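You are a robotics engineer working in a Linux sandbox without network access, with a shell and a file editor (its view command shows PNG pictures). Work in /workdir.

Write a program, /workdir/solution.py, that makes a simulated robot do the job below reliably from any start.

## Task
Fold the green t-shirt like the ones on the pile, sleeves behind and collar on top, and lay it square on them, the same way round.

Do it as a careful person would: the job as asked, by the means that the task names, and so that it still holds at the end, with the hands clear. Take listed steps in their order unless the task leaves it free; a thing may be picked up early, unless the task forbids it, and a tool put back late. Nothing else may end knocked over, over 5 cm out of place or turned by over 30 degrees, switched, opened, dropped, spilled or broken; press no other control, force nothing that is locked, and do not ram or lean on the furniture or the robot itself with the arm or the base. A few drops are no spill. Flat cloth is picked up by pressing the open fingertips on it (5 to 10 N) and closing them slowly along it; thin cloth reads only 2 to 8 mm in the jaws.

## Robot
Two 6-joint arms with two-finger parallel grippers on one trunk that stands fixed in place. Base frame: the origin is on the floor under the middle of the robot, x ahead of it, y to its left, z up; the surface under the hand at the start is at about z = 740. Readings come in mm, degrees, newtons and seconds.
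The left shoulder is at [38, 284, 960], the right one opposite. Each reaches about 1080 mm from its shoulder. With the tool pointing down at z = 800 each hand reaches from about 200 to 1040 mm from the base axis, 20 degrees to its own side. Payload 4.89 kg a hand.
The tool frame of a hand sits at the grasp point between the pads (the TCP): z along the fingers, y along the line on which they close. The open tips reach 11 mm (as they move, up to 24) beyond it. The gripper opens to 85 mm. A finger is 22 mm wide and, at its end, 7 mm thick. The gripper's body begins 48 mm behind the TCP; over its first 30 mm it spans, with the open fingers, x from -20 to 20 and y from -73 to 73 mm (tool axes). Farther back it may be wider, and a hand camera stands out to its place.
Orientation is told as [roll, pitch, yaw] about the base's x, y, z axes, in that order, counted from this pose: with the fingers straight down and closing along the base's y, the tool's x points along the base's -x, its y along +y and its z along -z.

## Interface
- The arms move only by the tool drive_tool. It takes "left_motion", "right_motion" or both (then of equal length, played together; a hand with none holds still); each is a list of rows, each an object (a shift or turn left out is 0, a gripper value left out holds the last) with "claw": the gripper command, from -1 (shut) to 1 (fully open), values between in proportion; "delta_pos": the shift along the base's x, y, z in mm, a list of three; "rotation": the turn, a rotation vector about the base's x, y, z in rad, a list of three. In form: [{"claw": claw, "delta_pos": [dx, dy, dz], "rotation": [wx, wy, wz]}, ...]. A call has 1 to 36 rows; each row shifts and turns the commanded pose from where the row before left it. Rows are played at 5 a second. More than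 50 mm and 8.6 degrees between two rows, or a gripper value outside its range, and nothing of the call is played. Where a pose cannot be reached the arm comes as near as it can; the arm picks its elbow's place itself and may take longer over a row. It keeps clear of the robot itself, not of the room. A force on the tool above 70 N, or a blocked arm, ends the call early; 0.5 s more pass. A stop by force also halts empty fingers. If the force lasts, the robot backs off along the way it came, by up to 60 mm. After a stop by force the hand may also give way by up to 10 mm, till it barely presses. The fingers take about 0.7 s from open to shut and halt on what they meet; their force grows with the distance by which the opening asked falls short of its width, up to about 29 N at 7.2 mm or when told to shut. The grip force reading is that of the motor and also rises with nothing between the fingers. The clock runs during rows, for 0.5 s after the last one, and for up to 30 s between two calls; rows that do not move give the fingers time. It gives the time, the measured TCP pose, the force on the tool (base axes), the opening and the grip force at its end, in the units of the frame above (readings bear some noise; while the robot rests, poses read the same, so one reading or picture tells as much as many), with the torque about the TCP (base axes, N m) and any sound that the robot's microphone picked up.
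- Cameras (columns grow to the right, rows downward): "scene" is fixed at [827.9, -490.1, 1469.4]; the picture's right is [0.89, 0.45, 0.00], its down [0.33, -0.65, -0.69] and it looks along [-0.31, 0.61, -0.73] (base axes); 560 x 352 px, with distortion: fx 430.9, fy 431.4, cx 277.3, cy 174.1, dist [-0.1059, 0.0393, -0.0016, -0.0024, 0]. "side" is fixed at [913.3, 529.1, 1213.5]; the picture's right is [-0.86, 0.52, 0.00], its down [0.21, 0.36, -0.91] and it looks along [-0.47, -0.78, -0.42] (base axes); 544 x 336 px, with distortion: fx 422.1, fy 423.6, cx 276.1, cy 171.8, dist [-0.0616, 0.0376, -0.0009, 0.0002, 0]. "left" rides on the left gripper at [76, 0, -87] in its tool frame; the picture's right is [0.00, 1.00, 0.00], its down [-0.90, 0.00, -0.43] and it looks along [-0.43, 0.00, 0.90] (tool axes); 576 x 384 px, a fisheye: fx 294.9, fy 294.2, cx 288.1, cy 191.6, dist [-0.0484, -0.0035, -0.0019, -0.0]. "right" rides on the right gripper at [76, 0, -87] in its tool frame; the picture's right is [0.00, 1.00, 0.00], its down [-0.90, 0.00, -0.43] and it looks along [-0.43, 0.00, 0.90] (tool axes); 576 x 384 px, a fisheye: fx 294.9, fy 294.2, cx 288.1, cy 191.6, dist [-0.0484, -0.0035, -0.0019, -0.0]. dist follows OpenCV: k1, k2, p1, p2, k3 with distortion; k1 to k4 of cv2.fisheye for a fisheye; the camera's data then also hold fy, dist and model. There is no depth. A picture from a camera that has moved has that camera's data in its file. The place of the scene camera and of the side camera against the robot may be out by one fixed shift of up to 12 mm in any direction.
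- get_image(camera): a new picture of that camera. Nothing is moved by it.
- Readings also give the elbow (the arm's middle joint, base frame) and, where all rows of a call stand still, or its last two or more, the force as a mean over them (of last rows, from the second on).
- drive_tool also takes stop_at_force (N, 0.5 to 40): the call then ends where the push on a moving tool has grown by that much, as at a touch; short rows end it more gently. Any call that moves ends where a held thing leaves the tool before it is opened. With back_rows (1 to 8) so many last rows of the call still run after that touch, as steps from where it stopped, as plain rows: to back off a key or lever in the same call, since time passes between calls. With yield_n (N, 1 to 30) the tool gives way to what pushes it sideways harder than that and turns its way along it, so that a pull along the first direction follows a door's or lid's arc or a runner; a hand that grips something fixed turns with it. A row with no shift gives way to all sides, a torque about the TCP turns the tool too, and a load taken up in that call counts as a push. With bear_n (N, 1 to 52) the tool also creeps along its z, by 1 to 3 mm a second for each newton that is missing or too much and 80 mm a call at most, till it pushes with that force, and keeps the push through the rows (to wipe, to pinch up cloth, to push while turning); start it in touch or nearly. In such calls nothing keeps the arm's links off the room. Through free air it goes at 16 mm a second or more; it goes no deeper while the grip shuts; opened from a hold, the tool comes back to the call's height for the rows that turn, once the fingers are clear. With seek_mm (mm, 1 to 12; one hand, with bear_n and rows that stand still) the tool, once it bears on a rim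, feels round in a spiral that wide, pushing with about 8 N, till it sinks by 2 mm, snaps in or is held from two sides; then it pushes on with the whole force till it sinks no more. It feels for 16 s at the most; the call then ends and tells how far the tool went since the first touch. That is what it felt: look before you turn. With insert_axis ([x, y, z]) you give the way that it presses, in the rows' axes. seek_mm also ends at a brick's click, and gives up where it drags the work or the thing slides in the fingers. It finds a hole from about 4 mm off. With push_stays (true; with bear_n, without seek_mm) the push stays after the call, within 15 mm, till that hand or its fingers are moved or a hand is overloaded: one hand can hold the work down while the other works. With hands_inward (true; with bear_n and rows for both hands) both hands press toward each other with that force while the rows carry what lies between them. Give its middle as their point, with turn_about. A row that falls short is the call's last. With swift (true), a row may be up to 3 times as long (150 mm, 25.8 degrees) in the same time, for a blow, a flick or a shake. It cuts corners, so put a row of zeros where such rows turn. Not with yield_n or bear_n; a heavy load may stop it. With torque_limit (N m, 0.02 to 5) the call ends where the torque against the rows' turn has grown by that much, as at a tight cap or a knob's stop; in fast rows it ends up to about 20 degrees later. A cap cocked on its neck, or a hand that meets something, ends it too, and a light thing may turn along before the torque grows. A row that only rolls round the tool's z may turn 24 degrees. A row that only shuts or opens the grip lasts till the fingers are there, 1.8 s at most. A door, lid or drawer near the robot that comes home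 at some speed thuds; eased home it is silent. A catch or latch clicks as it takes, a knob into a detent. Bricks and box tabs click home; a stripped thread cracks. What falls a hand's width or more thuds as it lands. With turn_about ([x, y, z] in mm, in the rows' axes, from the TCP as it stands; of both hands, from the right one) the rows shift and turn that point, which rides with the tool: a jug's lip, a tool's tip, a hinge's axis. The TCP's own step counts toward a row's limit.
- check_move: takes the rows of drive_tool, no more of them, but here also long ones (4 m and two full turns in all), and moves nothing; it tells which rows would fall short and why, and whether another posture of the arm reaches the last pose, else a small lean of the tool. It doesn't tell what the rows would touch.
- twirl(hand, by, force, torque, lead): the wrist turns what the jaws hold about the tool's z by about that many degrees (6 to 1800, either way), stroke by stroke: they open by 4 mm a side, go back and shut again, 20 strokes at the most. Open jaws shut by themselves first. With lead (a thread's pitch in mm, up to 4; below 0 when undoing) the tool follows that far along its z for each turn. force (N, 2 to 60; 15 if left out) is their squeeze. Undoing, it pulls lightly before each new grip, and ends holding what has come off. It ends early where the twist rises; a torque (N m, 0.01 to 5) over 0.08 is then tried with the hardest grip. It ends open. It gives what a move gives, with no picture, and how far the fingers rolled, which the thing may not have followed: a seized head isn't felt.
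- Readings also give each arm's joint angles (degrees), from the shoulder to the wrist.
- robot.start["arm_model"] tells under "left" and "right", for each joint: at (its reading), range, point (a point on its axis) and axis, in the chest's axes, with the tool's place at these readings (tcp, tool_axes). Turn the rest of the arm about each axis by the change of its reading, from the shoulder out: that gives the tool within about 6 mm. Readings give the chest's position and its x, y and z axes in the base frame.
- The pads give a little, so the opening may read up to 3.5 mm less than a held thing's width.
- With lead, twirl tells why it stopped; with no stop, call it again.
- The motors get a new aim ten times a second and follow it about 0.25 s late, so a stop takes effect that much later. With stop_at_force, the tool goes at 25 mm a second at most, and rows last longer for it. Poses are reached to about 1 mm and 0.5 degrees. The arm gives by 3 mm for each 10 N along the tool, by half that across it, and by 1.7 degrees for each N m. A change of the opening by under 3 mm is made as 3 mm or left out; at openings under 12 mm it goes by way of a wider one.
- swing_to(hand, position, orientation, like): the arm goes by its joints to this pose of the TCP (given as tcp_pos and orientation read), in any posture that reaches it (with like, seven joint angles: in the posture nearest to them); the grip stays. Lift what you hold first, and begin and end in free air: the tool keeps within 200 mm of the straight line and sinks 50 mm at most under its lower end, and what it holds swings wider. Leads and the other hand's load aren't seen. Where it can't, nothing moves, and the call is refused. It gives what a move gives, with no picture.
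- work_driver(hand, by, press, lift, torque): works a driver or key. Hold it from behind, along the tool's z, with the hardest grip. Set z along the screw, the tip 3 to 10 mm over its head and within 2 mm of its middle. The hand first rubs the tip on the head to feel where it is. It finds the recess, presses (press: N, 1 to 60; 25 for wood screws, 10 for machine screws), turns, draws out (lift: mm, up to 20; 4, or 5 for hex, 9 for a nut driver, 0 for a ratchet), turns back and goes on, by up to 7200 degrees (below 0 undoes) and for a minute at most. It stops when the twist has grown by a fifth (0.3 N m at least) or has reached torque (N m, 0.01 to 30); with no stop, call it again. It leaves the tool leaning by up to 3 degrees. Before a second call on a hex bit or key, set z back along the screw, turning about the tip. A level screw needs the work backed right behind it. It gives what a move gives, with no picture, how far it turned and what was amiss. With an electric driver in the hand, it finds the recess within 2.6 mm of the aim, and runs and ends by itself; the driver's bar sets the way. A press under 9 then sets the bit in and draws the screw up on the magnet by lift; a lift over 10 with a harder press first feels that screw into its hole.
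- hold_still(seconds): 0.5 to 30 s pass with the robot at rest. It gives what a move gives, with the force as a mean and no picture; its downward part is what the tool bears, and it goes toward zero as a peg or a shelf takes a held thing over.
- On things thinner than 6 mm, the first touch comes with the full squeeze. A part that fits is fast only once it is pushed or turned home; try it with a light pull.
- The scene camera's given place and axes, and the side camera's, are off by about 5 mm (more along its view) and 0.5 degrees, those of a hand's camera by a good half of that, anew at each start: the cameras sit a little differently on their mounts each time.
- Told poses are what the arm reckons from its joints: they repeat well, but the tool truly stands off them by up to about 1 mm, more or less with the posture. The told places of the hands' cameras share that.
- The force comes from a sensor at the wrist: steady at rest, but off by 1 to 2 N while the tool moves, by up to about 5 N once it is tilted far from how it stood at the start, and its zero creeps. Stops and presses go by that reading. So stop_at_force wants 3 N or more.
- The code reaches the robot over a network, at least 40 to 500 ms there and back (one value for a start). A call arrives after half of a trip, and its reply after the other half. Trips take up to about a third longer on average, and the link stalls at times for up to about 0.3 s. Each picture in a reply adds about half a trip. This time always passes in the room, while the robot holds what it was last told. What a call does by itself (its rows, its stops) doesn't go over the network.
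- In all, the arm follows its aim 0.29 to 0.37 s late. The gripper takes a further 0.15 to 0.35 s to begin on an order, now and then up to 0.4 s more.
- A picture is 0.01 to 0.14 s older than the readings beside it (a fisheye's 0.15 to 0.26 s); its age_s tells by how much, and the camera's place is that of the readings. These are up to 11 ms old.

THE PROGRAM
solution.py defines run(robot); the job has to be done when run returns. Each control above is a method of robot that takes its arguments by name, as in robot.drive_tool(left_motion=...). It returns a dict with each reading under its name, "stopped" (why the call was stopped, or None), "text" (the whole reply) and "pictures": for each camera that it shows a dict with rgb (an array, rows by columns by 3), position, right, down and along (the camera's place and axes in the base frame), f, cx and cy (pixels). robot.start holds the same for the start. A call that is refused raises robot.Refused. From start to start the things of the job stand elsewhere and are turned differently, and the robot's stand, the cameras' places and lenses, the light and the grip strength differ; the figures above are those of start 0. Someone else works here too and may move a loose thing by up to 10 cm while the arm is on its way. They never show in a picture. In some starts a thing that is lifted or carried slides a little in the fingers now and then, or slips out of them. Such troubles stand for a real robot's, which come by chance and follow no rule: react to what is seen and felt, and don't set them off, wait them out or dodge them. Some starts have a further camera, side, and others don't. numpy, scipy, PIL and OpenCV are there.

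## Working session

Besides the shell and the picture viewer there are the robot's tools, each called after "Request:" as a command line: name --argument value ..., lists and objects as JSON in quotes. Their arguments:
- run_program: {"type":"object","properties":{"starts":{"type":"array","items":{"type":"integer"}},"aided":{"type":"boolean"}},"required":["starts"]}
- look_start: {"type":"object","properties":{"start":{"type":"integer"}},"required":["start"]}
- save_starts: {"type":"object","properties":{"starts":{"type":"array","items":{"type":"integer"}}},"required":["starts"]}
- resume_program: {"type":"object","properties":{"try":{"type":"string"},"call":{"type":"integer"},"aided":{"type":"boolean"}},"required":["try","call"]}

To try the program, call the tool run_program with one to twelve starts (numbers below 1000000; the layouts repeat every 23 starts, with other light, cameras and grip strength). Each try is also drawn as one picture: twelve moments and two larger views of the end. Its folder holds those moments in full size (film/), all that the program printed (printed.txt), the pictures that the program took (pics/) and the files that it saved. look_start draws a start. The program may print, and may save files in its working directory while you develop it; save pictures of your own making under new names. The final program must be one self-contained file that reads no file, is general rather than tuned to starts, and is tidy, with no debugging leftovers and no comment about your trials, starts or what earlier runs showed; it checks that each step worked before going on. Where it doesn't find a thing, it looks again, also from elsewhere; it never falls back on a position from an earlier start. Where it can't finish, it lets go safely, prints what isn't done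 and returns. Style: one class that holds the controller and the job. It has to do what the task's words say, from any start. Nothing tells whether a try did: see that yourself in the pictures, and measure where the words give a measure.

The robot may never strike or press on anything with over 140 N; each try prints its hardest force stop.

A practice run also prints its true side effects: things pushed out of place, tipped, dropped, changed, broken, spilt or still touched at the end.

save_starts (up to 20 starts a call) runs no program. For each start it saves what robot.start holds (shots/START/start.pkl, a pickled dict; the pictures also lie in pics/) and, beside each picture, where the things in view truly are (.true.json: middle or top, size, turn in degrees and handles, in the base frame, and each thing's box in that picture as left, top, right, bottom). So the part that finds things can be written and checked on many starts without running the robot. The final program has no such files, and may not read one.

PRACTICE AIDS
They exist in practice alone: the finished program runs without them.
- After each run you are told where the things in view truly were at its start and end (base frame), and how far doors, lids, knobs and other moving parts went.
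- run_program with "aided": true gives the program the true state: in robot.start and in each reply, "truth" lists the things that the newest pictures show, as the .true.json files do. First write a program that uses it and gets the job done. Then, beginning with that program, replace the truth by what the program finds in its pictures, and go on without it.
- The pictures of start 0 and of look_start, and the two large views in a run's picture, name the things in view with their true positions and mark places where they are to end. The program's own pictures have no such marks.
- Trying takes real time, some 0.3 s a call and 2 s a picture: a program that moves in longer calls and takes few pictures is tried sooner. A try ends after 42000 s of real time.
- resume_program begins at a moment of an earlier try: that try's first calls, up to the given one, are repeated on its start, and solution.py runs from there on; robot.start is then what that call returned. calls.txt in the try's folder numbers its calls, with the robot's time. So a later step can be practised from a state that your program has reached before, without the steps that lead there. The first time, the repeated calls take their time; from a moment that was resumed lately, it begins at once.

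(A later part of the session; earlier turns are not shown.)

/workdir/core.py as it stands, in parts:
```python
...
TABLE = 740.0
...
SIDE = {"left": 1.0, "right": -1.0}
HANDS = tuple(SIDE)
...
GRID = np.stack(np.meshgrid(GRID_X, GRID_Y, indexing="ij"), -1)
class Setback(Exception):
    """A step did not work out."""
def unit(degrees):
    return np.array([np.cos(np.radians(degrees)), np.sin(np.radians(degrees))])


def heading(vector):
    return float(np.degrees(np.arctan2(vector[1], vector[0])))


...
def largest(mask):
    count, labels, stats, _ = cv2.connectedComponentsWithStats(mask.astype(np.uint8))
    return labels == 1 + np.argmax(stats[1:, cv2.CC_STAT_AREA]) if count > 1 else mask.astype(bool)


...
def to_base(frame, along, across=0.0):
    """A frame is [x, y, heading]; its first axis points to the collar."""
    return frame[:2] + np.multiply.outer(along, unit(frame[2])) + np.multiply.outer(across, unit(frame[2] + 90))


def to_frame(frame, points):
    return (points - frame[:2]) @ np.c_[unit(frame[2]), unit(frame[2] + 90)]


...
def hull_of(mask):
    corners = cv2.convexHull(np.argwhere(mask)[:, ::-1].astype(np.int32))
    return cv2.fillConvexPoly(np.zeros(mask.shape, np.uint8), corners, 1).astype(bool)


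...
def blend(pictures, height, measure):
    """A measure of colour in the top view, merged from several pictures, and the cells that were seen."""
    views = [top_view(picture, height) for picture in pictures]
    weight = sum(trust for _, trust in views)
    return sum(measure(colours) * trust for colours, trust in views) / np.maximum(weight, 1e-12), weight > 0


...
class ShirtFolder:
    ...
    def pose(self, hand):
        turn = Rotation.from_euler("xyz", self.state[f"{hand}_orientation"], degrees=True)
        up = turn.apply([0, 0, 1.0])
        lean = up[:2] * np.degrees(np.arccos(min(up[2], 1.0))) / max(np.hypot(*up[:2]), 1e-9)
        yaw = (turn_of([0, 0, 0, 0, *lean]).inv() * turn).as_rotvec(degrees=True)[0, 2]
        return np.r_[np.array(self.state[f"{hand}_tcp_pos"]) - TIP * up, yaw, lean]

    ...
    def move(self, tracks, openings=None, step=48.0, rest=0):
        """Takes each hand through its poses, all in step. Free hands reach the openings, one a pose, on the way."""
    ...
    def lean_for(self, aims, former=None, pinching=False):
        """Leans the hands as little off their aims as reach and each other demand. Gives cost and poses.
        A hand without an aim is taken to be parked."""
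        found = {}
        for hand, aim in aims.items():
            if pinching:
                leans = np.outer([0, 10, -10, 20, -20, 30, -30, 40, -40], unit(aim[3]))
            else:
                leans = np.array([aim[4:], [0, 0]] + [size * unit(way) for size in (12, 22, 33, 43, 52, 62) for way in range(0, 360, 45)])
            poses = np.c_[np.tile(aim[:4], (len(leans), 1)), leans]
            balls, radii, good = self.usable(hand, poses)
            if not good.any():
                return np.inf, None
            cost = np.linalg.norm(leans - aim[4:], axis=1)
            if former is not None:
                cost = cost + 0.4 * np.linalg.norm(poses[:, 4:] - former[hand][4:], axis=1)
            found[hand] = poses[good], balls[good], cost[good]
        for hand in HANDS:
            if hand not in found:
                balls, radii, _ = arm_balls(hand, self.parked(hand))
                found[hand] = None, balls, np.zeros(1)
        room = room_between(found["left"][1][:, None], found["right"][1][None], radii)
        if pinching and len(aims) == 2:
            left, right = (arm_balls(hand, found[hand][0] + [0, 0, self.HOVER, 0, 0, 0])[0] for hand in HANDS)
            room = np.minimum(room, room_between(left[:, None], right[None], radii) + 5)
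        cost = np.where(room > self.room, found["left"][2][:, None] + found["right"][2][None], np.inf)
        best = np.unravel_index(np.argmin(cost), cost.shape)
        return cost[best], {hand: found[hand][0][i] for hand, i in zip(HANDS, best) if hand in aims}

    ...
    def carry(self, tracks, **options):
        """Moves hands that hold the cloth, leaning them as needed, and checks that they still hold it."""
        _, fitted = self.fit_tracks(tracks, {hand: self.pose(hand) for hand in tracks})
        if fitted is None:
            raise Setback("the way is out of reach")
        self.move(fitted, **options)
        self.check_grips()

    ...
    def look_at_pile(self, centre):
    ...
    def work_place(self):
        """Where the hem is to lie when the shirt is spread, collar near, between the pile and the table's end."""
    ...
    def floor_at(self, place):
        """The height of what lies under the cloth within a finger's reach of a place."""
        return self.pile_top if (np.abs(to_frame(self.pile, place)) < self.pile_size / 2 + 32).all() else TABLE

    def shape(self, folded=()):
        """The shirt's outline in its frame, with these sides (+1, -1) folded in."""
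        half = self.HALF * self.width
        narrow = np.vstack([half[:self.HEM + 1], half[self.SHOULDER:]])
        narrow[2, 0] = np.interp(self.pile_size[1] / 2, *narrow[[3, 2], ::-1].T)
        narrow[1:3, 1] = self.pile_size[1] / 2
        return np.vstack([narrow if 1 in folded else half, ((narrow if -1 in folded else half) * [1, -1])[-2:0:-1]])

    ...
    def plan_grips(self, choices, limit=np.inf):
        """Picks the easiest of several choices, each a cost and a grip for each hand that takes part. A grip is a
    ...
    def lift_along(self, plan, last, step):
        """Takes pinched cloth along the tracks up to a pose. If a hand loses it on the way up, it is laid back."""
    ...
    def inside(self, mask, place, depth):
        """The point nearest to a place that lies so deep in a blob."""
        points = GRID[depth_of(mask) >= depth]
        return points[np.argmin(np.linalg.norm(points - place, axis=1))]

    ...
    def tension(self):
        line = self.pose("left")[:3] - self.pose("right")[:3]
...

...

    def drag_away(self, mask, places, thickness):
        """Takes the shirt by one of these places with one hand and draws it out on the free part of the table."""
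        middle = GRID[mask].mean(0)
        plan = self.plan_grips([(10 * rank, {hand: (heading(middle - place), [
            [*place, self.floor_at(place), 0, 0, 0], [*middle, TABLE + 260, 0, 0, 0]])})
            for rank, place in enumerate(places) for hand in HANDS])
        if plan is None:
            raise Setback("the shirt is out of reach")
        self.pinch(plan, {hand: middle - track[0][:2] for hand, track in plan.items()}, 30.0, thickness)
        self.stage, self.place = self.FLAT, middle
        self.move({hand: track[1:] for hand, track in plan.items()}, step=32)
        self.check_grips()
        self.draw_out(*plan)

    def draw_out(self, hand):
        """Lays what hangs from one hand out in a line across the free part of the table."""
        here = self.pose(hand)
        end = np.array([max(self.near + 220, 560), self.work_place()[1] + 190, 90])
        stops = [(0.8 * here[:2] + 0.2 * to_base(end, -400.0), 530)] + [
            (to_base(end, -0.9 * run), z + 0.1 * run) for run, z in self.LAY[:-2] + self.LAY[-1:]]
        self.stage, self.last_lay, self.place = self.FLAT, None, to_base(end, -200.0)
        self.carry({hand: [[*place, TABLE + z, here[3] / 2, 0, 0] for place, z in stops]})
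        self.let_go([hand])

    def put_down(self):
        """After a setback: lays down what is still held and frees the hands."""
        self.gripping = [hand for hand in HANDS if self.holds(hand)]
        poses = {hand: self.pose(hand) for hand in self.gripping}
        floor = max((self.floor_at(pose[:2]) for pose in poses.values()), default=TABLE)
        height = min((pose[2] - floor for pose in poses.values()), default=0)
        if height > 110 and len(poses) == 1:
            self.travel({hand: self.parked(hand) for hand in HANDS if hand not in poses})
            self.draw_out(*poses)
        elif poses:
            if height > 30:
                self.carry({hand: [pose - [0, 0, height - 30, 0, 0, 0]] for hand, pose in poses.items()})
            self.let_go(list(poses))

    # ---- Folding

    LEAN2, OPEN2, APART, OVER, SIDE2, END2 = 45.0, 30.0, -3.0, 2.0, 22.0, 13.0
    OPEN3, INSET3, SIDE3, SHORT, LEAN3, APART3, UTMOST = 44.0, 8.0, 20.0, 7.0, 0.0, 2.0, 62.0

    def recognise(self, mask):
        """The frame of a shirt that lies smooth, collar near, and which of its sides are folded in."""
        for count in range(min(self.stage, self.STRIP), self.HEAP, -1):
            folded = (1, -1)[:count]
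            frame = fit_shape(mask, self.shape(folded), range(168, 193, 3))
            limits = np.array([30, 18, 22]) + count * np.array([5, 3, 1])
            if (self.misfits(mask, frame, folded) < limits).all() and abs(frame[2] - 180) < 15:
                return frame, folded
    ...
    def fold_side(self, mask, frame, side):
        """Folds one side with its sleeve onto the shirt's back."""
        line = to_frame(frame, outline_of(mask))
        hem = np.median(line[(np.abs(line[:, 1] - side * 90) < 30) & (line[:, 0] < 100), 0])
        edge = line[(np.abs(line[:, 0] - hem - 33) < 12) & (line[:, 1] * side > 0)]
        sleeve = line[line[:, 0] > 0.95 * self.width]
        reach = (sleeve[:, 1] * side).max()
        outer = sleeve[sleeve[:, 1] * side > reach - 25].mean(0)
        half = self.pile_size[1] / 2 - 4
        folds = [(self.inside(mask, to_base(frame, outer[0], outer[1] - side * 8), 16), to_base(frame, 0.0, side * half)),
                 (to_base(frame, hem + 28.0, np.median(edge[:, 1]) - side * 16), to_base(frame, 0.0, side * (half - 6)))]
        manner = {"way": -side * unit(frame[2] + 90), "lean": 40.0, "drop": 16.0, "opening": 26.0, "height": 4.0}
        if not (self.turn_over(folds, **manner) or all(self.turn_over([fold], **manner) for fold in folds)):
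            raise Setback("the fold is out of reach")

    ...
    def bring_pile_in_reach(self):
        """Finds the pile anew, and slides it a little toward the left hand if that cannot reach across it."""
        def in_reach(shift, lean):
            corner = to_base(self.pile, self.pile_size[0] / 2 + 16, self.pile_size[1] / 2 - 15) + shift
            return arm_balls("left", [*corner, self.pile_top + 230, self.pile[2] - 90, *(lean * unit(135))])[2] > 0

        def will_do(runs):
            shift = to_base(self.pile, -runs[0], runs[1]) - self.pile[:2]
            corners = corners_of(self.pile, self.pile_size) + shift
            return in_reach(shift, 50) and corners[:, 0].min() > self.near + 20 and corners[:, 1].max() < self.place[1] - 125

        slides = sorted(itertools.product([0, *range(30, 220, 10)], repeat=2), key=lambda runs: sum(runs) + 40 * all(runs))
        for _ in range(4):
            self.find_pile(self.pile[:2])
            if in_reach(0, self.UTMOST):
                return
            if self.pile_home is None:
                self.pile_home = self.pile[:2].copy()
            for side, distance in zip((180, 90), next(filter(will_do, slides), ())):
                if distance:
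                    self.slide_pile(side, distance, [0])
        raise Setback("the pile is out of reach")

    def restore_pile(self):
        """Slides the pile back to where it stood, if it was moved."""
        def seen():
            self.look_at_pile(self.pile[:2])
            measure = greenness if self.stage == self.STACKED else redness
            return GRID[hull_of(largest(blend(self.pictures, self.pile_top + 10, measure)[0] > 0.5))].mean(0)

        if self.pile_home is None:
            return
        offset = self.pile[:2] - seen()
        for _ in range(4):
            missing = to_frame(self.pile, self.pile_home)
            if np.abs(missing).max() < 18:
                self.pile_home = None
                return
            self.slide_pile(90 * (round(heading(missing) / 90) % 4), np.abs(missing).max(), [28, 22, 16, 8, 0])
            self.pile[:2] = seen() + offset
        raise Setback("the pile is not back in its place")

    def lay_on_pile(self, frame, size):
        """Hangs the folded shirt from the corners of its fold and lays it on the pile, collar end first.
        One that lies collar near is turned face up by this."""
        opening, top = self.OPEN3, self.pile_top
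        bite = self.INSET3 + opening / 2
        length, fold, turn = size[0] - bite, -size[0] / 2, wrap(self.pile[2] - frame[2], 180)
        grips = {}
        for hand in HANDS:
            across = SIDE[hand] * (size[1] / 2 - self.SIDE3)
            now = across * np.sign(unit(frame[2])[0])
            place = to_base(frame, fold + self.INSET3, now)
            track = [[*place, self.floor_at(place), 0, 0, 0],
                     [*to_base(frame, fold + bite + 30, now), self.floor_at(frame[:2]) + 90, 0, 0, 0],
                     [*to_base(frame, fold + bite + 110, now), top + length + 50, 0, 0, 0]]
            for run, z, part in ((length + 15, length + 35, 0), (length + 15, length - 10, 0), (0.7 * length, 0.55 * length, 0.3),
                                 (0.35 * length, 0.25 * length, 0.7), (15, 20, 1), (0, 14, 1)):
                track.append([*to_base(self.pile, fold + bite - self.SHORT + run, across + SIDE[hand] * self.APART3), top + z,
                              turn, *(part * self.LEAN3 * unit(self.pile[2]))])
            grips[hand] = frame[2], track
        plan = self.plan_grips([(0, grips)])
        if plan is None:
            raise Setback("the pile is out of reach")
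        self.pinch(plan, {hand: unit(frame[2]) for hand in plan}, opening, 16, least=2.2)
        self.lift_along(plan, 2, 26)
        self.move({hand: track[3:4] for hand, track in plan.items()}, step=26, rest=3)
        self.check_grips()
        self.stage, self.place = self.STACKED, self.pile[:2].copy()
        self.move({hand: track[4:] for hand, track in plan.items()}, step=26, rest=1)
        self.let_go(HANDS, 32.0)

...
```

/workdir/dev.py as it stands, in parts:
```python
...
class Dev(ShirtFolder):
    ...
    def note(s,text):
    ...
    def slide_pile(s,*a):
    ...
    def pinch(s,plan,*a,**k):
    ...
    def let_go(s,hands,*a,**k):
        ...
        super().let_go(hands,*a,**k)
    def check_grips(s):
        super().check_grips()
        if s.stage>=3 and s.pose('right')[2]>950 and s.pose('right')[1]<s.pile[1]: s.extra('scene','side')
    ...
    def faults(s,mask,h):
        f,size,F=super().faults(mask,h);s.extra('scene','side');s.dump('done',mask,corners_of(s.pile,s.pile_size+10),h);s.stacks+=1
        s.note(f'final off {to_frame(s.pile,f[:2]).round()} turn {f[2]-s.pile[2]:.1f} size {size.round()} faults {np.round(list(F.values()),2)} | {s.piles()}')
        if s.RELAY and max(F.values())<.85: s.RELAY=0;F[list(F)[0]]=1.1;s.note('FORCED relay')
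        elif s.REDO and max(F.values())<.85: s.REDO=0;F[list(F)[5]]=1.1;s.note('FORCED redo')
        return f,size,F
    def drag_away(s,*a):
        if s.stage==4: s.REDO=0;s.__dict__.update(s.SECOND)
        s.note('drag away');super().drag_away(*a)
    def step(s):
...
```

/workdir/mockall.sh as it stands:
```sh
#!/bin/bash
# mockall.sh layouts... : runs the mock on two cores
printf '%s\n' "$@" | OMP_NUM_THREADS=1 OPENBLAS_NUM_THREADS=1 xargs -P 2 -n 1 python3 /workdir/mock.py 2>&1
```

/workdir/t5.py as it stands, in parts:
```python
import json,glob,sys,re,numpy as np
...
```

```bash
cd /workdir; python3 - <<'E'
s=open('core.py').read()
def rep(a,b):
    global s
    assert s.count(a)==1,a
    s=s.replace(a,b)
rep("leans = np.outer([0, 10, -10, 20, -20, 30, -30, 40, -40], unit(aim[3]))","leans = aim[4:] + np.outer([0, 10, -10, 20, -20, 30, -30, 40, -40], unit(aim[3]))")
rep("""    OPEN3, INSET3, SIDE3, SHORT, LEAN3, APART3, UTMOST = 44.0, 8.0, 20.0, 7.0, 0.0, 2.0, 62.0
""","""    OPEN3, INSET3, SIDE3, SHORT, TILT, APART3, UTMOST = 56.0, 4.0, 20.0, 12.0, 0.0, 2.0, 62.0
    NSLEEVE, NHEM = 11.0, 14.0
""")
rep("LEAN2, OPEN2, APART, OVER, SIDE2, END2 = 45.0, 30.0, -3.0, 2.0, 22.0, 13.0","LEAN2, OPEN2, APART, OVER, SIDE2, END2 = 45.0, 32.0, -3.0, 5.0, 22.0, 13.0")
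rep("""        half = self.pile_size[1] / 2 - 4
        folds = [(self.inside(mask, to_base(frame, outer[0], outer[1] - side * 8), 16), to_base(frame, 0.0, side * half)),
                 (to_base(frame, hem + 28.0, np.median(edge[:, 1]) - side * 16), to_base(frame, 0.0, side * (half - 6)))]
""","""        half = self.pile_size[1] / 2
        folds = [(self.inside(mask, to_base(frame, outer[0], outer[1] - side * 8), 16), to_base(frame, 0.0, side * (half - self.NSLEEVE))),
                 (to_base(frame, hem + 28.0, np.median(edge[:, 1]) - side * 16), to_base(frame, 0.0, side * (half - self.NHEM)))]
""")
rep("        narrow[1:3, 1] = self.pile_size[1] / 2\n","        narrow[1:3, 1] = self.pile_size[1] / 2 - 3\n")
rep("""            measure = greenness if self.stage == self.STACKED else redness
            return GRID[hull_of(largest(blend(self.pictures, self.pile_top + 10, measure)[0] > 0.5))].mean(0)

        if self.pile_home is None:
            return
        offset = self.pile[:2] - seen()
        for _ in range(4):
            missing = to_frame(self.pile, self.pile_home)
            if np.abs(missing).max() < 18:
                self.pile_home = None
                return
            self.slide_pile(90 * (round(heading(missing) / 90) % 4), np.abs(missing).max(), [28, 22, 16, 8, 0])
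            self.pile[:2] = seen() + offset
        raise Setback("the pile is not back in its place")
""","""            measure = greenness if self.stage == self.STACKED else redness
            self.pile[:2] = GRID[hull_of(largest(blend(self.pictures, self.pile_top + 10, measure)[0] > 0.5))].mean(0)
            missing = to_frame(self.pile, self.pile_home)
            if np.abs(missing).max() < 18:
                return
            self.slide_pile(90 * (round(heading(missing) / 90) % 4), np.abs(missing).max(), [28, 22, 16, 8, 0])
        raise Setback("the pile is not back in its place")
""")
rep("""        def seen():
            self.look_at_pile(self.pile[:2])
""","""        if self.pile_home is None:
            return
        for _ in range(5):
            self.look_at_pile(self.pile[:2])
""")
rep("""            track = [[*place, self.floor_at(place), 0, 0, 0],
                     [*to_base(frame, fold + bite + 30, now)""","""            track = [[*place, self.floor_at(place), 0, *(-self.TILT * unit(frame[2]))],
                     [*to_base(frame, fold + bite + 30, now)""")
rep("""            for run, z, part in ((length + 15, length + 35, 0), (length + 15, length - 10, 0), (0.7 * length, 0.55 * length, 0.3),
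                                 (0.35 * length, 0.25 * length, 0.7), (15, 20, 1), (0, 14, 1)):
                track.append([*to_base(self.pile, fold + bite - self.SHORT + run, across + SIDE[hand] * self.APART3), top + z,
                              turn, *(part * self.LEAN3 * unit(self.pile[2]))])
""","""            for run, z in ((length + 15, length + 35), (length + 15, length - 10), (0.7 * length, 0.55 * length),
                           (0.35 * length, 0.25 * length), (15, 20), (0, 14)):
                track.append([*to_base(self.pile, fold + bite - self.SHORT + run, across + SIDE[hand] * self.APART3), top + z, turn, 0, 0])
""")
rep("""        self.lift_along(plan, 2, 26)
        self.move({hand: track[3:4] for hand, track in plan.items()}, step=26, rest=3)
""","""        self.lift_along(plan, 1, 26)
        self.move({hand: track[2:3] for hand, track in plan.items()}, step=26)
        self.move({hand: track[3:4] for hand, track in plan.items()}, step=26, rest=3)
""")
open('core.py','w').write(s)
d=open('dev.py').read()
d=d.replace("    def check_grips(s):","""    def move(s,*a,**k):
        super().move(*a,**k)
        if s.stage>=3 and len(s.gripping)==2: s.note('gaps '+' '.join(f"{h[0]} {s.state[h+'_finger_gap']}" for h in HANDS)+f" z {s.pose('right')[2]:.0f} pull {s.tension():.1f}")
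    def check_grips(s):""")
d=d.replace("if s.RELAY and max(F.values())<.85:","if s.RELAY and max(F.values())<.85 and s.state['t']<s.LAST_START:")
open('dev.py','w').write(d)
E
cat > var.py <<'E'
A={'TILT':0};B={'TILT':12};C={'TILT':12,'OPEN3':60,'INSET3':10};D={'TILT':0,'OPEN3':60,'INSET3':10};E={'TILT':12,'APART3':-3,'SIDE3':26}
Z={'TILT':0,'OPEN3':56,'INSET3':4,'APART3':2,'SIDE3':20}
def two(a,b,**k): return {**Z,**a,'SECOND':{**Z,**b},**k}
VAR={'all':{'LAST_START':300,'REDO':1},
'161':two(A,B),'162':two(B,C),'163':two(C,D),'164':two(D,E),'165':two(E,A),'166':two(B,A),
'169':two(C,B,RELAY=1),'170':two(D,C),'171':two(E,D,RELAY=1),'173':two(B,E),'178':two(C,A),'181':two(A,C),
'186':{'MODE':'push'}}
E
cat core.py dev.py var.py > solution.py; ./mockall.sh 161 162 163 164 165 166 169 170 171 173 178 181 186 | grep -v '^done'; cp solution.py tmp/sol_012.py; cp core.py tmp/core_012.py
```

```text
RESULT 162 stage 6 t 321 calls 114 room 23 slack 0 pile off [0. 0.] setbacks 0 cpu 31
RESULT 161 stage 6 t 326 calls 114 room 14 slack 0 pile off [0. 0.] setbacks 0 cpu 39
RESULT 163 stage 6 t 385 calls 138 room 19 slack 1 pile off [ 3. -6.] setbacks 0 cpu 40
RESULT 164 stage 6 t 319 calls 114 room 17 slack 0 pile off [0. 0.] setbacks 0 cpu 46
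RESULT 165 stage 6 t 318 calls 114 room 28 slack 6 pile off [0. 0.] setbacks 0 cpu 29
RESULT 166 stage 6 t 354 calls 128 room 24 slack 0 pile off [ 4. -1.] setbacks 0 cpu 46
RESULT 169 stage 6 t 390 calls 139 room 21 slack -1 pile off [ 1. -6.] setbacks 0 cpu 47
RESULT 170 stage 6 t 322 calls 114 room 13 slack 1 pile off [0. 0.] setbacks 0 cpu 36
RESULT 171 stage 6 t 358 calls 125 room 21 slack 0 pile off [0. 0.] setbacks 0 cpu 34
RESULT 178 stage 6 t 319 calls 114 room 26 slack 5 pile off [0. 0.] setbacks 0 cpu 27
RESULT 173 stage 6 t 353 calls 128 room 23 slack 0 pile off [ 4. -2.] setbacks 0 cpu 46
RESULT 186 stage 0 t 76 calls 31 room 341 slack 39 pile off [ 2. -6.] setbacks 0 cpu 4
RESULT 181 stage 6 t 344 calls 126 room 23 slack 1 pile off [0. 0.] setbacks 3 cpu 35
```

```bash
cd /workdir; grep -B1 -A1 setback tmp/mock/181/log.txt | cut -c1-200; grep -A14 Traceback tmp/mock/181/tb.txt | grep -E "File|Setback" | head -12
```

```text
[188s w22] pinched r 3 z803
[190s w22] setback: the way is out of reach
[192s w22] setback: the way is out of reach
[194s w22] setback: the way is out of reach
[194s w22] let go l 85.2 r 3 
  File "/workdir/solution.py", line 1082, in attempt
  File "/workdir/solution.py", line 1180, in step
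  File "/workdir/solution.py", line 1092, in step
  File "/workdir/solution.py", line 1042, in check_stack
  File "/workdir/solution.py", line 1176, in drag_away
  File "/workdir/solution.py", line 1082, in attempt
  File "/workdir/solution.py", line 819, in put_down
  File "/workdir/solution.py", line 808, in draw_out
  File "/workdir/solution.py", line 404, in carry
    raise Setback("the way is out of reach")
sol.Setback: the way is out of reach
  File "/workdir/solution.py", line 1082, in attempt
```

```bash
cd /workdir; python3 - <<'E'
s=open('core.py').read()
old=s[s.index("    def drag_away(self"):s.index("    def put_down(self):")]
new='''    def drag_away(self, mask, places, thickness):
        """Takes the shirt by one of these places with one hand and draws it out on the free part of the table."""
        middle = GRID[mask].mean(0)
        plan = self.plan_grips([(10 * rank + 80 * (self.draw_end(hand)[1] < self.work_place()[1] + 150), {hand: (
            heading(middle - place), [[*place, self.floor_at(place), 0, 0, 0], [*middle, TABLE + 260, 0, 0, 0]])})
            for rank, place in enumerate(places) for hand in HANDS])
        if plan is None:
            raise Setback("the shirt is out of reach")
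        self.pinch(plan, {hand: middle - track[0][:2] for hand, track in plan.items()}, 30.0, thickness)
        self.stage, self.place = self.FLAT, middle
        self.move({hand: track[1:] for hand, track in plan.items()}, step=32)
        self.check_grips()
        self.draw_out(*plan)

    def draw_end(self, hand):
        """Where a line across the free part of the table ends, as far as a hand can follow it."""
        end = np.array([max(self.near + 220, 560), self.work_place()[1] + 190, 90])
        while end[1] > 0 and self.lean_for({hand: [*end[:2], TABLE + 12, 0, 0, 0]})[0] > 45:
            end[1] -= 20
        return end

    def draw_out(self, hand):
        """Lays what hangs from one hand out in a line across the free part of the table."""
        here, end = self.pose(hand), self.draw_end(hand)
        stops = [(0.8 * here[:2] + 0.2 * to_base(end, -400.0), 530)] + [
            (to_base(end, -0.9 * run), z + 0.1 * run) for run, z in self.LAY[:-2] + self.LAY[-1:]]
        self.stage, self.last_lay, self.place = self.FLAT, None, to_base(end, -200.0)
        self.carry({hand: [[*place, TABLE + z, here[3] / 2, 0, 0] for place, z in stops]})
        self.let_go([hand])

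'''
s=s.replace(old,new)
open('core.py','w').write(s)
E
cat core.py dev.py var.py > solution.py; ./mockall.sh 181 164 163 173 | grep -v '^done'; cp solution.py tmp/sol_012.py; cp core.py tmp/core_012.py
```

```text
RESULT 181 stage 6 t 332 calls 120 room 23 slack 0 pile off [0. 0.] setbacks 0 cpu 36
RESULT 164 stage 6 t 319 calls 114 room 17 slack 0 pile off [0. 0.] setbacks 0 cpu 45
RESULT 163 stage 6 t 385 calls 138 room 19 slack 1 pile off [ 3. -6.] setbacks 0 cpu 38
RESULT 173 stage 6 t 353 calls 128 room 23 slack 0 pile off [ 4. -2.] setbacks 0 cpu 45
```

Request:
run_program --starts '[161,162,163,164,165,166,169,170,171,173,178,181]' --aided true

```text
start 161: the program ran to its end; ended at 1330 s after 681 calls; force stops 0; side effects: none; picture: runs/012_start161/film.png
truly, at the start (base frame, mm): green t-shirt middle [764.0, -17.0, 766.0], its own corners (two of the hem, then the upper outer ends) [[783.0, -16.0, 741.0], [728.0, 22.0, 741.0], [693.0, 45.0, 745.0], [855.0, -56.0, 741.0]], the middle of its top edge [715.0, 87.0, 741.0], 24% lying open; folded red t-shirt middle [620.0, -420.0, 771.0], turned -83.0 degrees; folded blue t-shirt middle [632.0, -411.0, 750.0], turned -86.0 degrees
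truly, at the end (base frame, mm): green t-shirt middle [600.0, -429.0, 799.0], its own corners (two of the hem, then the upper outer ends) [[671.0, -397.0, 783.0], [655.0, -456.0, 790.0], [637.0, -480.0, 801.0], [622.0, -400.0, 787.0]], the middle of its top edge [724.0, -435.0, 783.0], 27% lying open; folded red t-shirt middle [620.0, -420.0, 771.0], turned -83.0 degrees; folded blue t-shirt middle [632.0, -411.0, 750.0], turned -86.0 degrees
truly, parts that move: white cake box lid flap turns from 90 (shut) to 0 (open) degrees: 0 at the start, 0 to 0 on the way, 0 at the end; white cake box left lid wing turns from 90 (shut) to 0 (open) degrees: 0 at the start, 0 to 0 on the way, 0 at the end; white cake box lid turns from 90 (shut) to 0 (open) degrees: 0 at the start, 0 to 0 on the way, 0 at the end; white cake box right lid wing turns from 90 (shut) to 0 (open) degrees: 0 at the start, 0 to 0 on the way, 0 at the end; white cake box left back ear turns from 90 (shut) to 0 (open) degrees: 0 at the start, 0 to 0 on the way, 0 at the end
not done: the shirt is not folded and on the pile

start 162: the program ran to its end; ended at 219 s after 137 calls; force stops 0; side effects: none; picture: runs/012_start162/film.png
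truly, at the start (base frame, mm): green t-shirt middle [687.0, -9.0, 766.0], its own corners (two of the hem, then the upper outer ends) [[703.0, -21.0, 741.0], [686.0, 44.0, 741.0], [675.0, 85.0, 745.0], [730.0, -98.0, 741.0]], the middle of its top edge [719.0, 101.0, 741.0], 24% lying open; folded red t-shirt middle [582.0, -309.0, 771.0], turned -104.0 degrees; folded blue t-shirt middle [591.0, -310.0, 750.0], turned -107.0 degrees
truly, at the end (base frame, mm): green t-shirt middle [558.0, -308.0, 798.0], its own corners (two of the hem, then the upper outer ends) [[653.0, -293.0, 787.0], [590.0, -348.0, 788.0], [572.0, -332.0, 794.0], [601.0, -272.0, 809.0]], the middle of its top edge [661.0, -345.0, 783.0], 26% lying open; folded red t-shirt middle [581.0, -309.0, 771.0], turned -104.0 degrees; folded blue t-shirt middle [591.0, -310.0, 750.0], turned -107.0 degrees
truly, parts that move: white cake box lid flap turns from 90 (shut) to 0 (open) degrees: 0 at the start, 0 to 0 on the way, 0 at the end; white cake box right lid wing turns from 90 (shut) to 0 (open) degrees: 0 at the start, 0 to 0 on the way, 0 at the end; white cake box lid turns from 90 (shut) to 0 (open) degrees: 0 at the start, 0 to 0 on the way, 0 at the end
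done: the shirt lies folded on the pile

start 163: the program ran to its end; ended at 610 s after 301 calls; force stops 0; side effects: none; picture: runs/012_start163/film.png
truly, at the start (base frame, mm): green t-shirt middle [771.0, -96.0, 766.0], its own corners (two of the hem, then the upper outer ends) [[790.0, -100.0, 741.0], [748.0, -48.0, 741.0], [721.0, -15.0, 745.0], [847.0, -159.0, 741.0]], the middle of its top edge [755.0, 18.0, 741.0], 24% lying open; folded red t-shirt middle [764.0, -507.0, 771.0], turned -105.0 degrees; folded blue t-shirt middle [773.0, -507.0, 750.0], turned -107.0 degrees
truly, at the end (base frame, mm): green t-shirt middle [731.0, -502.0, 797.0], its own corners (two of the hem, then the upper outer ends) [[814.0, -508.0, 791.0], [754.0, -569.0, 796.0], [704.0, -522.0, 786.0], [798.0, -526.0, 790.0]], the middle of its top edge [847.0, -545.0, 783.0], 29% lying open
truly, parts that move: white cake box lid flap turns from 90 (shut) to 0 (open) degrees: 0 at the start, 0 to 0 on the way, 0 at the end; white cake box right lid wing turns from 90 (shut) to 0 (open) degrees: 0 at the start, 0 to 0 on the way, 0 at the end; white cake box lid turns from 90 (shut) to 0 (open) degrees: 0 at the start, 0 to 0 on the way, 0 at the end; white cake box left lid wing turns from 90 (shut) to 0 (open) degrees: 0 at the start, 0 to 0 on the way, 0 at the end; white cake box left back ear turns from 90 (shut) to 0 (open) degrees: 0 at the start, 0 to 0 on the way, 0 at the end
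done: the shirt lies folded on the pile

start 164: the program ran to its end; ended at 238 s after 122 calls; force stops 0; side effects: none; picture: runs/012_start164/film.png
truly, at the start (base frame, mm): green t-shirt middle [758.0, 242.0, 766.0], its own corners (two of the hem, then the upper outer ends) [[775.0, 236.0, 741.0], [740.0, 293.0, 741.0], [718.0, 328.0, 745.0], [825.0, 170.0, 741.0]], the middle of its top edge [755.0, 357.0, 741.0], 24% lying open; folded red t-shirt middle [804.0, -118.0, 771.0], turned -83.0 degrees; folded blue t-shirt middle [816.0, -109.0, 750.0], turned -86.0 degrees
truly, at the end (base frame, mm): green t-shirt middle [697.0, 198.0, 754.0], its own corners (two of the hem, then the upper outer ends) [[576.0, 222.0, 755.0], [809.0, 80.0, 762.0], [619.0, 221.0, 758.0], [642.0, 223.0, 765.0]], the middle of its top edge [556.0, 201.0, 742.0], 32% lying open; white cake box left lid wing middle [596.0, -522.0, 741.0], turned to 0.0 degrees (shut 90.0, open 0.0)
truly, parts that move: white cake box lid flap turns from 90 (shut) to 0 (open) degrees: 0 at the start, 0 to 0 on the way, 0 at the end; white cake box left lid wing turns from 90 (shut) to 0 (open) degrees: 0 at the start, 0 to 0 on the way, 0 at the end; white cake box right lid wing turns from 90 (shut) to 0 (open) degrees: 0 at the start, 0 to 0 on the way, 0 at the end
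not done: the shirt is not folded and on the pile

start 165: the program ran to its end; ended at 911 s after 480 calls; force stops 0; side effects: none; picture: runs/012_start165/film.png
truly, at the start (base frame, mm): green t-shirt middle [498.0, 143.0, 766.0], its own corners (two of the hem, then the upper outer ends) [[516.0, 140.0, 741.0], [473.0, 191.0, 741.0], [446.0, 223.0, 745.0], [575.0, 82.0, 741.0]], the middle of its top edge [478.0, 257.0, 741.0], 24% lying open; folded red t-shirt middle [490.0, -348.0, 771.0], turned -96.0 degrees; folded blue t-shirt middle [500.0, -351.0, 750.0], turned -99.0 degrees
truly, at the end (base frame, mm): green t-shirt middle [472.0, -346.0, 796.0], its own corners (two of the hem, then the upper outer ends) [[563.0, -310.0, 790.0], [534.0, -431.0, 785.0], [542.0, -339.0, 793.0], [517.0, -362.0, 787.0]], the middle of its top edge [594.0, -336.0, 783.0], 30% lying open; folded red t-shirt middle [490.0, -348.0, 771.0], turned -96.0 degrees; folded blue t-shirt middle [500.0, -351.0, 750.0], turned -99.0 degrees; white cake box lid flap middle [407.0, -609.0, 741.0], turned to 0.0 degrees (shut 90.0, open 0.0)
truly, parts that move: white cake box lid flap turns from 90 (shut) to 0 (open) degrees: 0 at the start, 0 to 0 on the way, 0 at the end; white cake box lid turns from 90 (shut) to 0 (open) degrees: 0 at the start, 0 to 0 on the way, 0 at the end; white cake box right lid wing turns from 90 (shut) to 0 (open) degrees: 0 at the start, 0 to 0 on the way, 0 at the end; white cake box left lid wing turns from 90 (shut) to 0 (open) degrees: 0 at the start, 0 to 0 on the way, 0 at the end; white cake box back wall turns from 90 (shut) to 0 (open) degrees: -0 at the start, -0 to -0 on the way, -0 at the end; white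 cake box left back ear turns from 90 (shut) to 0 (open) degrees: 0 at the start, 0 to 0 on the way, 0 at the end
done: the shirt lies folded on the pile

start 166: the program ran to its end; ended at 479 s after 270 calls; force stops 0; side effects: none; picture: runs/012_start166/film.png
truly, at the start (base frame, mm): green t-shirt middle [801.0, -78.0, 766.0], its own corners (two of the hem, then the upper outer ends) [[817.0, -88.0, 741.0], [795.0, -25.0, 741.0], [780.0, 14.0, 745.0], [852.0, -163.0, 741.0]], the middle of its top edge [822.0, 35.0, 741.0], 24% lying open; folded red t-shirt middle [750.0, -385.0, 771.0], turned -102.0 degrees; folded blue t-shirt middle [760.0, -386.0, 750.0], turned -105.0 degrees
truly, at the end (base frame, mm): green t-shirt middle [722.0, -388.0, 798.0], its own corners (two of the hem, then the upper outer ends) [[781.0, -377.0, 788.0], [770.0, -445.0, 802.0], [789.0, -360.0, 805.0], [781.0, -406.0, 794.0]], the middle of its top edge [837.0, -407.0, 783.0], 28% lying open
truly, parts that move: white cake box lid flap turns from 90 (shut) to 0 (open) degrees: 0 at the start, 0 to 0 on the way, 0 at the end; white cake box right lid wing turns from 90 (shut) to 0 (open) degrees: 0 at the start, 0 to 0 on the way, 0 at the end; white cake box lid turns from 90 (shut) to 0 (open) degrees: 0 at the start, 0 to 0 on the way, 0 at the end; white cake box left lid wing turns from 90 (shut) to 0 (open) degrees: 0 at the start, 0 to 0 on the way, 0 at the end
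done: the shirt lies folded on the pile

start 169: the program ran to its end; ended at 320 s after 179 calls; force stops 0; side effects: none; picture: runs/012_start169/film.png
truly, at the start (base frame, mm): green t-shirt middle [707.0, 47.0, 766.0], its own corners (two of the hem, then the upper outer ends) [[721.0, 34.0, 741.0], [713.0, 101.0, 741.0], [707.0, 142.0, 745.0], [738.0, -46.0, 741.0]], the middle of its top edge [753.0, 153.0, 741.0], 24% lying open; folded red t-shirt middle [790.0, -412.0, 771.0], turned -77.0 degrees; folded blue t-shirt middle [800.0, -400.0, 750.0], turned -80.0 degrees
truly, at the end (base frame, mm): green t-shirt middle [773.0, -422.0, 794.0], its own corners (two of the hem, then the upper outer ends) [[851.0, -381.0, 805.0], [849.0, -449.0, 786.0], [808.0, -368.0, 800.0], [826.0, -453.0, 791.0]], the middle of its top edge [882.0, -402.0, 783.0], 27% lying open
truly, parts that move: white cake box lid flap turns from 90 (shut) to 0 (open) degrees: 0 at the start, 0 to 0 on the way, 0 at the end; white cake box lid turns from 90 (shut) to 0 (open) degrees: 0 at the start, 0 to 0 on the way, 0 at the end; white cake box right lid wing turns from 90 (shut) to 0 (open) degrees: 0 at the start, 0 to 0 on the way, 0 at the end; white cake box left lid wing turns from 90 (shut) to 0 (open) degrees: 0 at the start, 0 to 0 on the way, 0 at the end; white cake box right back ear turns from 90 (shut) to 0 (open) degrees: 0 at the start, 0 to 0 on the way, 0 at the end; white cake box back wall turns from 90 (shut) to 0 (open) degrees: -0 at the start, -0 to -0 on the way, -0 at the end; white cake box left back ear turns from 90 (shut) to 0 (open) degrees: 0 at the start, 0 to 0 on the way, 0 at the end
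done: the shirt lies folded on the pile

start 170: the program ran to its end; ended at 217 s after 135 calls; force stops 0; side effects: none; picture: runs/012_start170/film.png
truly, at the start (base frame, mm): green t-shirt middle [761.0, 63.0, 766.0], its own corners (two of the hem, then the upper outer ends) [[780.0, 65.0, 741.0], [726.0, 103.0, 741.0], [691.0, 127.0, 745.0], [852.0, 23.0, 741.0]], the middle of its top edge [714.0, 168.0, 741.0], 24% lying open; folded red t-shirt middle [775.0, -289.0, 771.0], turned -60.0 degrees; folded blue t-shirt middle [781.0, -284.0, 750.0], turned -62.0 degrees
truly, at the end (base frame, mm): green t-shirt middle [759.0, -295.0, 796.0], its own corners (two of the hem, then the upper outer ends) [[798.0, -210.0, 795.0], [837.0, -311.0, 787.0], [783.0, -233.0, 802.0], [806.0, -283.0, 796.0]], the middle of its top edge [863.0, -249.0, 783.0], 28% lying open
truly, parts that move: white cake box lid flap turns from 90 (shut) to 0 (open) degrees: 0 at the start, 0 to 0 on the way, 0 at the end; white cake box right lid wing turns from 90 (shut) to 0 (open) degrees: 0 at the start, 0 to 0 on the way, 0 at the end; white cake box lid turns from 90 (shut) to 0 (open) degrees: 0 at the start, 0 to 0 on the way, 0 at the end; white cake box left lid wing turns from 90 (shut) to 0 (open) degrees: 0 at the start, 0 to 0 on the way, 0 at the end
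done: the shirt lies folded on the pile

start 171: the program ran to its end; ended at 491 s after 256 calls; force stops 0; side effects: none; picture: runs/012_start171/film.png
truly, at the start (base frame, mm): green t-shirt middle [747.0, 74.0, 766.0], its own corners (two of the hem, then the upper outer ends) [[763.0, 64.0, 741.0], [740.0, 127.0, 741.0], [725.0, 167.0, 745.0], [799.0, -10.0, 741.0]], the middle of its top edge [767.0, 187.0, 741.0], 24% lying open; folded red t-shirt middle [642.0, -418.0, 771.0], turned -81.0 degrees; folded blue t-shirt middle [653.0, -407.0, 750.0], turned -84.0 degrees
truly, at the end (base frame, mm): green t-shirt middle [635.0, -426.0, 796.0], its own corners (two of the hem, then the upper outer ends) [[684.0, -358.0, 788.0], [704.0, -475.0, 786.0], [680.0, -392.0, 804.0], [700.0, -419.0, 784.0]], the middle of its top edge [766.0, -413.0, 774.0], 30% lying open; folded red t-shirt middle [642.0, -418.0, 771.0], turned -81.0 degrees; folded blue t-shirt middle [653.0, -407.0, 750.0], turned -84.0 degrees
truly, parts that move: white cake box lid flap turns from 90 (shut) to 0 (open) degrees: 0 at the start, 0 to 0 on the way, 0 at the end; white cake box left lid wing turns from 90 (shut) to 0 (open) degrees: 0 at the start, 0 to 0 on the way, 0 at the end; white cake box lid turns from 90 (shut) to 0 (open) degrees: 0 at the start, 0 to 0 on the way, 0 at the end; white cake box right lid wing turns from 90 (shut) to 0 (open) degrees: 0 at the start, 0 to 0 on the way, 0 at the end; white cake box back wall turns from 90 (shut) to 0 (open) degrees: -0 at the start, -0 to -0 on the way, -0 at the end; white cake box left back ear turns from 90 (shut) to 0 (open) degrees: 0 at the start, 0 to 0 on the way, 0 at the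 end; white cake box right back ear turns from 90 (shut) to 0 (open) degrees: 0 at the start, 0 to 0 on the way, 0 at the end
done: the shirt lies folded on the pile

start 173: the program ran to its end; ended at 725 s after 354 calls; force stops 1, the hardest at 70 N; side effects: none; picture: runs/012_start173/film.png
truly, at the start (base frame, mm): green t-shirt middle [823.0, -26.0, 766.0], its own corners (two of the hem, then the upper outer ends) [[839.0, -37.0, 741.0], [820.0, 27.0, 741.0], [807.0, 67.0, 745.0], [869.0, -114.0, 741.0]], the middle of its top edge [851.0, 85.0, 741.0], 24% lying open; folded red t-shirt middle [822.0, -339.0, 771.0], turned -116.0 degrees; folded blue t-shirt middle [831.0, -335.0, 750.0], turned -119.0 degrees
truly, at the end (base frame, mm): green t-shirt middle [799.0, -327.0, 798.0], its own corners (two of the hem, then the upper outer ends) [[893.0, -301.0, 794.0], [863.0, -391.0, 796.0], [818.0, -342.0, 790.0], [839.0, -311.0, 793.0]], the middle of its top edge [910.0, -356.0, 783.0], 27% lying open
truly, parts that move: white cake box lid flap turns from 90 (shut) to 0 (open) degrees: 0 at the start, 0 to 0 on the way, 0 at the end; white cake box right lid wing turns from 90 (shut) to 0 (open) degrees: 0 at the start, 0 to 0 on the way, 0 at the end; white cake box lid turns from 90 (shut) to 0 (open) degrees: 0 at the start, 0 to 0 on the way, 0 at the end
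done: the shirt lies folded on the pile

start 178: the program ran to its end; ended at 957 s after 520 calls; force stops 0; side effects: none; picture: runs/012_start178/film.png
truly, at the start (base frame, mm): green t-shirt middle [615.0, -71.0, 766.0], its own corners (two of the hem, then the upper outer ends) [[632.0, -77.0, 741.0], [597.0, -20.0, 741.0], [575.0, 16.0, 745.0], [682.0, -143.0, 741.0]], the middle of its top edge [612.0, 44.0, 741.0], 24% lying open; folded red t-shirt middle [494.0, -376.0, 771.0], turned -65.0 degrees; folded blue t-shirt middle [502.0, -370.0, 750.0], turned -68.0 degrees
truly, at the end (base frame, mm): green t-shirt middle [475.0, -387.0, 796.0], its own corners (two of the hem, then the upper outer ends) [[527.0, -335.0, 789.0], [551.0, -384.0, 794.0], [527.0, -427.0, 807.0], [513.0, -339.0, 790.0]], the middle of its top edge [571.0, -328.0, 783.0], 27% lying open; folded red t-shirt middle [494.0, -377.0, 771.0], turned -65.0 degrees; folded blue t-shirt middle [502.0, -370.0, 750.0], turned -68.0 degrees
truly, parts that move: white cake box lid flap turns from 90 (shut) to 0 (open) degrees: 0 at the start, 0 to 0 on the way, 0 at the end; white cake box left lid wing turns from 90 (shut) to 0 (open) degrees: 0 at the start, 0 to 0 on the way, 0 at the end; white cake box lid turns from 90 (shut) to 0 (open) degrees: 0 at the start, 0 to 0 on the way, 0 at the end; white cake box right lid wing turns from 90 (shut) to 0 (open) degrees: 0 at the start, 0 to 0 on the way, 0 at the end
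done: the shirt lies folded on the pile

start 181: the program ran to its end; ended at 479 s after 233 calls; force stops 0; side effects: none; picture: runs/012_start181/film.png
truly, at the start (base frame, mm): green t-shirt middle [583.0, 400.0, 766.0], its own corners (two of the hem, then the upper outer ends) [[599.0, 388.0, 741.0], [582.0, 453.0, 741.0], [571.0, 494.0, 745.0], [626.0, 310.0, 741.0]], the middle of its top edge [615.0, 510.0, 741.0], 24% lying open; folded red t-shirt middle [590.0, 20.0, 771.0], turned -75.0 degrees; folded blue t-shirt middle [599.0, 33.0, 750.0], turned -78.0 degrees
truly, at the end (base frame, mm): green t-shirt middle [583.0, 12.0, 797.0], its own corners (two of the hem, then the upper outer ends) [[637.0, 80.0, 797.0], [656.0, -8.0, 801.0], [631.0, -31.0, 810.0], [614.0, 47.0, 798.0]], the middle of its top edge [702.0, 37.0, 782.0], 27% lying open; white cake box left lid wing middle [396.0, -422.0, 741.0], turned to 0.0 degrees (shut 90.0, open 0.0); white cake box lid middle [507.0, -425.0, 741.0], turned to 0.0 degrees (shut 90.0, open 0.0); white cake box left back ear middle [387.0, -546.0, 741.0], turned to 0.0 degrees (shut 90.0, open 0.0); white cake box back wall middle [507.0, -546.0, 741.0], turned to -0.0 degrees (shut 90.0, open 0.0); white cake box lid flap middle [507.0, -309.0, 741.0], turned to 0.0 degrees (shut 90.0, open 0.0); white cake box right lid wing middle [618.0, -422.0, 741.0], turned to 0.0 degrees (shut 90.0, open 0.0); white cake box right back ear middle [627.0, -546.0, 741.0], turned to 0.0 degrees (shut 90.0, open 0.0)
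truly, parts that move: white cake box lid flap turns from 90 (shut) to 0 (open) degrees: 0 at the start, 0 to 0 on the way, 0 at the end; white cake box lid turns from 90 (shut) to 0 (open) degrees: 0 at the start, 0 to 0 on the way, 0 at the end; white cake box left lid wing turns from 90 (shut) to 0 (open) degrees: 0 at the start, 0 to 0 on the way, 0 at the end; white cake box right lid wing turns from 90 (shut) to 0 (open) degrees: 0 at the start, 0 to 0 on the way, 0 at the end; white cake box left back ear turns from 90 (shut) to 0 (open) degrees: 0 at the start, 0 to 0 on the way, 0 at the end; white cake box back wall turns from 90 (shut) to 0 (open) degrees: -0 at the start, -0 to -0 on the way, -0 at the end; white cake box right back ear turns from 90 (shut) to 0 (open) degrees: 0 at the start, 0 to 0 on the way, 0 at the end
not done: its front is not in the middle on top
```

Request:
run_program --starts '[186]' --aided true

```text
start 186: the program ran to its end; ended at 157 s after 121 calls; force stops 0; side effects: none; picture: runs/013_start186/film.png
truly, at the start (base frame, mm): green t-shirt middle [771.0, -96.0, 766.0], its own corners (two of the hem, then the upper outer ends) [[790.0, -100.0, 741.0], [748.0, -48.0, 741.0], [721.0, -15.0, 745.0], [847.0, -159.0, 741.0]], the middle of its top edge [755.0, 18.0, 741.0], 24% lying open; folded red t-shirt middle [764.0, -506.0, 771.0], turned -105.0 degrees; folded blue t-shirt middle [773.0, -506.0, 750.0], turned -107.0 degrees
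truly, at the end (base frame, mm): green t-shirt middle [771.0, -96.0, 766.0], its own corners (two of the hem, then the upper outer ends) [[790.0, -100.0, 741.0], [748.0, -48.0, 741.0], [721.0, -15.0, 745.0], [847.0, -159.0, 741.0]], the middle of its top edge [755.0, 18.0, 741.0], 24% lying open
truly, parts that move: white cake box lid flap turns from 90 (shut) to 0 (open) degrees: 0 at the start, 0 to 0 on the way, 0 at the end; white cake box right lid wing turns from 90 (shut) to 0 (open) degrees: 0 at the start, 0 to 0 on the way, 0 at the end; white cake box lid turns from 90 (shut) to 0 (open) degrees: 0 at the start, 0 to 0 on the way, 0 at the end; white cake box left lid wing turns from 90 (shut) to 0 (open) degrees: 0 at the start, 0 to 0 on the way, 0 at the end
not done: the pile is not back in its place
```

```bash
cd /workdir; ls -l --time-style=full-iso runs/013_start186/log.txt runs/012_start161/log.txt runs/012_start162/log.txt | cut -c30-; for s in 161 162 163 164 165 166 169 170 171 173 178 181; do echo "== $s $(tail -1 runs/012_start$s/log.txt | cut -c1-16) $(grep -E 'spreading|tucking|fold . of|laying it|setback|on the pile, but|FORCED|drag away' runs/012_start$s/log.txt | sed -E 's/^\[[^]]*\] //; s/spreading.*/S/; s/tucking.*/t/; s/fold (.) of 3/\1/; s/laying it.*/P/; s/setback.*/!/; s/on the pile, but.*/x/; s/FORCED.*/F/; s/drag away/D/' | tr -d '\n')"; done; grep -h setback runs/012_start*/log.txt | sed -E 's/^\[[^]]*\] //; s/row [0-9]+/row/' | cut -c1-120| sort | uniq -c | sort -rn; grep -E "slid|setback" runs/013_start186/log.txt | cut -c1-140
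```

```text
5 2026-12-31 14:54:51.756046145 +0000 runs/012_start161/log.txt
9 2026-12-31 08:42:08.501050453 +0000 runs/012_start162/log.txt
8 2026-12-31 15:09:42.996006120 +0000 runs/013_start186/log.txt
== 161 [1330s w27726] e SSSS123PxDSSSSSSSSSSSSSSSSSSSSSSSSSSS123P
== 162 [219s w5362] end SS123PFxD!
== 163 [609s w12045] en SS123PFxDSSSSS123P!
== 164 [236s w4502] end SS123!!!!!!
== 165 [910s w20932] en SS123PFxDSSSSSSSSSSSSSSSSS123P
== 166 [479s w9941] end SS123PFxD!SSSS123P
== 169 [319s w7247] end SS123PFxFxD!
== 170 [216s w5364] end SS123PFxD!
== 171 [491s w10684] en SS123PFxFxDSSS123P
== 173 [724s w15481] en SS123PFxD!S!!SS!SSSSS123P
== 178 [956s w24895] en SS123PFxD!S!S!SSSSSSSSSSSSSSSS123P
== 181 [478s w10413] en S!S123!PxDSSS123P
      6 setback: a pinch came up empty
      6 setback: 'NoneType' object is not subscriptable
      3 setback: a move ended early (stopped in row (right hand): the held thing left the tool; the commanded pose is now the me
      2 setback: a hand did not get where it was sent
      1 setback: the pile is not in view
      1 setback: a move ended early (stopped in row (right hand): the force on the tool passed its limit at 70 N (the readings a
      1 setback: a move ended early (stopped in row (left hand): the arm was blocked (arm near the other arm); the commanded pos
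[25s w104] slid [180 160] [ 754. -506.  846.  -14.   -0.   -0.] | red [596.0, -472.0] -101.0 blue [605.0, -474.0] -104.0
[33s w131] slid [90 30] [ 577. -570.  845.   76.    0.    0.] | red [605.0, -439.0] -102.0 blue [610.0, -448.0] -102.0
[51s w206] slid [  0. 176.] [ 616. -446.  847.  -11.  -22.    4.] | red [757.0, -471.0] -102.0 blue [763.0, -480.0] -103.0
[64s w254] slid [270.  31.] [ 763. -376.  846.   79.    5.   27.] | red [750.0, -498.0] -103.0 blue [756.0, -507.0] -104.0
[76s w294] slid [ 0. 23.] [ 611. -476.  847.  -11.  -28.    6.] | red [750.0, -498.0] -103.0 blue [756.0, -507.0] -104.0
[87s w335] slid [ 0. 21.] [ 612. -475.  847.  -12.  -27.    5.] | red [750.0, -499.0] -103.0 blue [756.0, -507.0] -104.0
[98s w370] slid [ 0. 21.] [ 611. -475.  847.  -11.  -28.    5.] | red [750.0, -499.0] -103.0 blue [756.0, -507.0] -104.0
[98s w370] setback: the pile is not back in its place
[109s w408] slid [ 0. 21.] [ 611. -476.  847.  -11.  -27.    6.] | red [750.0, -499.0] -103.0 blue [756.0, -507.0] -104.0
[120s w445] slid [ 0. 21.] [ 612. -475.  847.  -11.  -27.    6.] | red [751.0, -498.0] -103.0 blue [756.0, -507.0] -104.0
[133s w483] slid [ 0. 21.] [ 611. -475.  848.  -11.  -27.    5.] | red [751.0, -498.0] -103.0 blue [756.0, -507.0] -104.0
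[144s w518] slid [ 0. 21.] [ 611. -476.  847.  -11.  -28.    6.] | red [751.0, -498.0] -103.0 blue [756.0, -507.0] -104.0
[155s w552] slid [ 0. 20.] [ 611. -476.  847.  -11.  -28.    5.] | red [751.0, -498.0] -103.0 blue [756.0, -507.0] -104.0
[155s w552] setback: the pile is not back in its place
```

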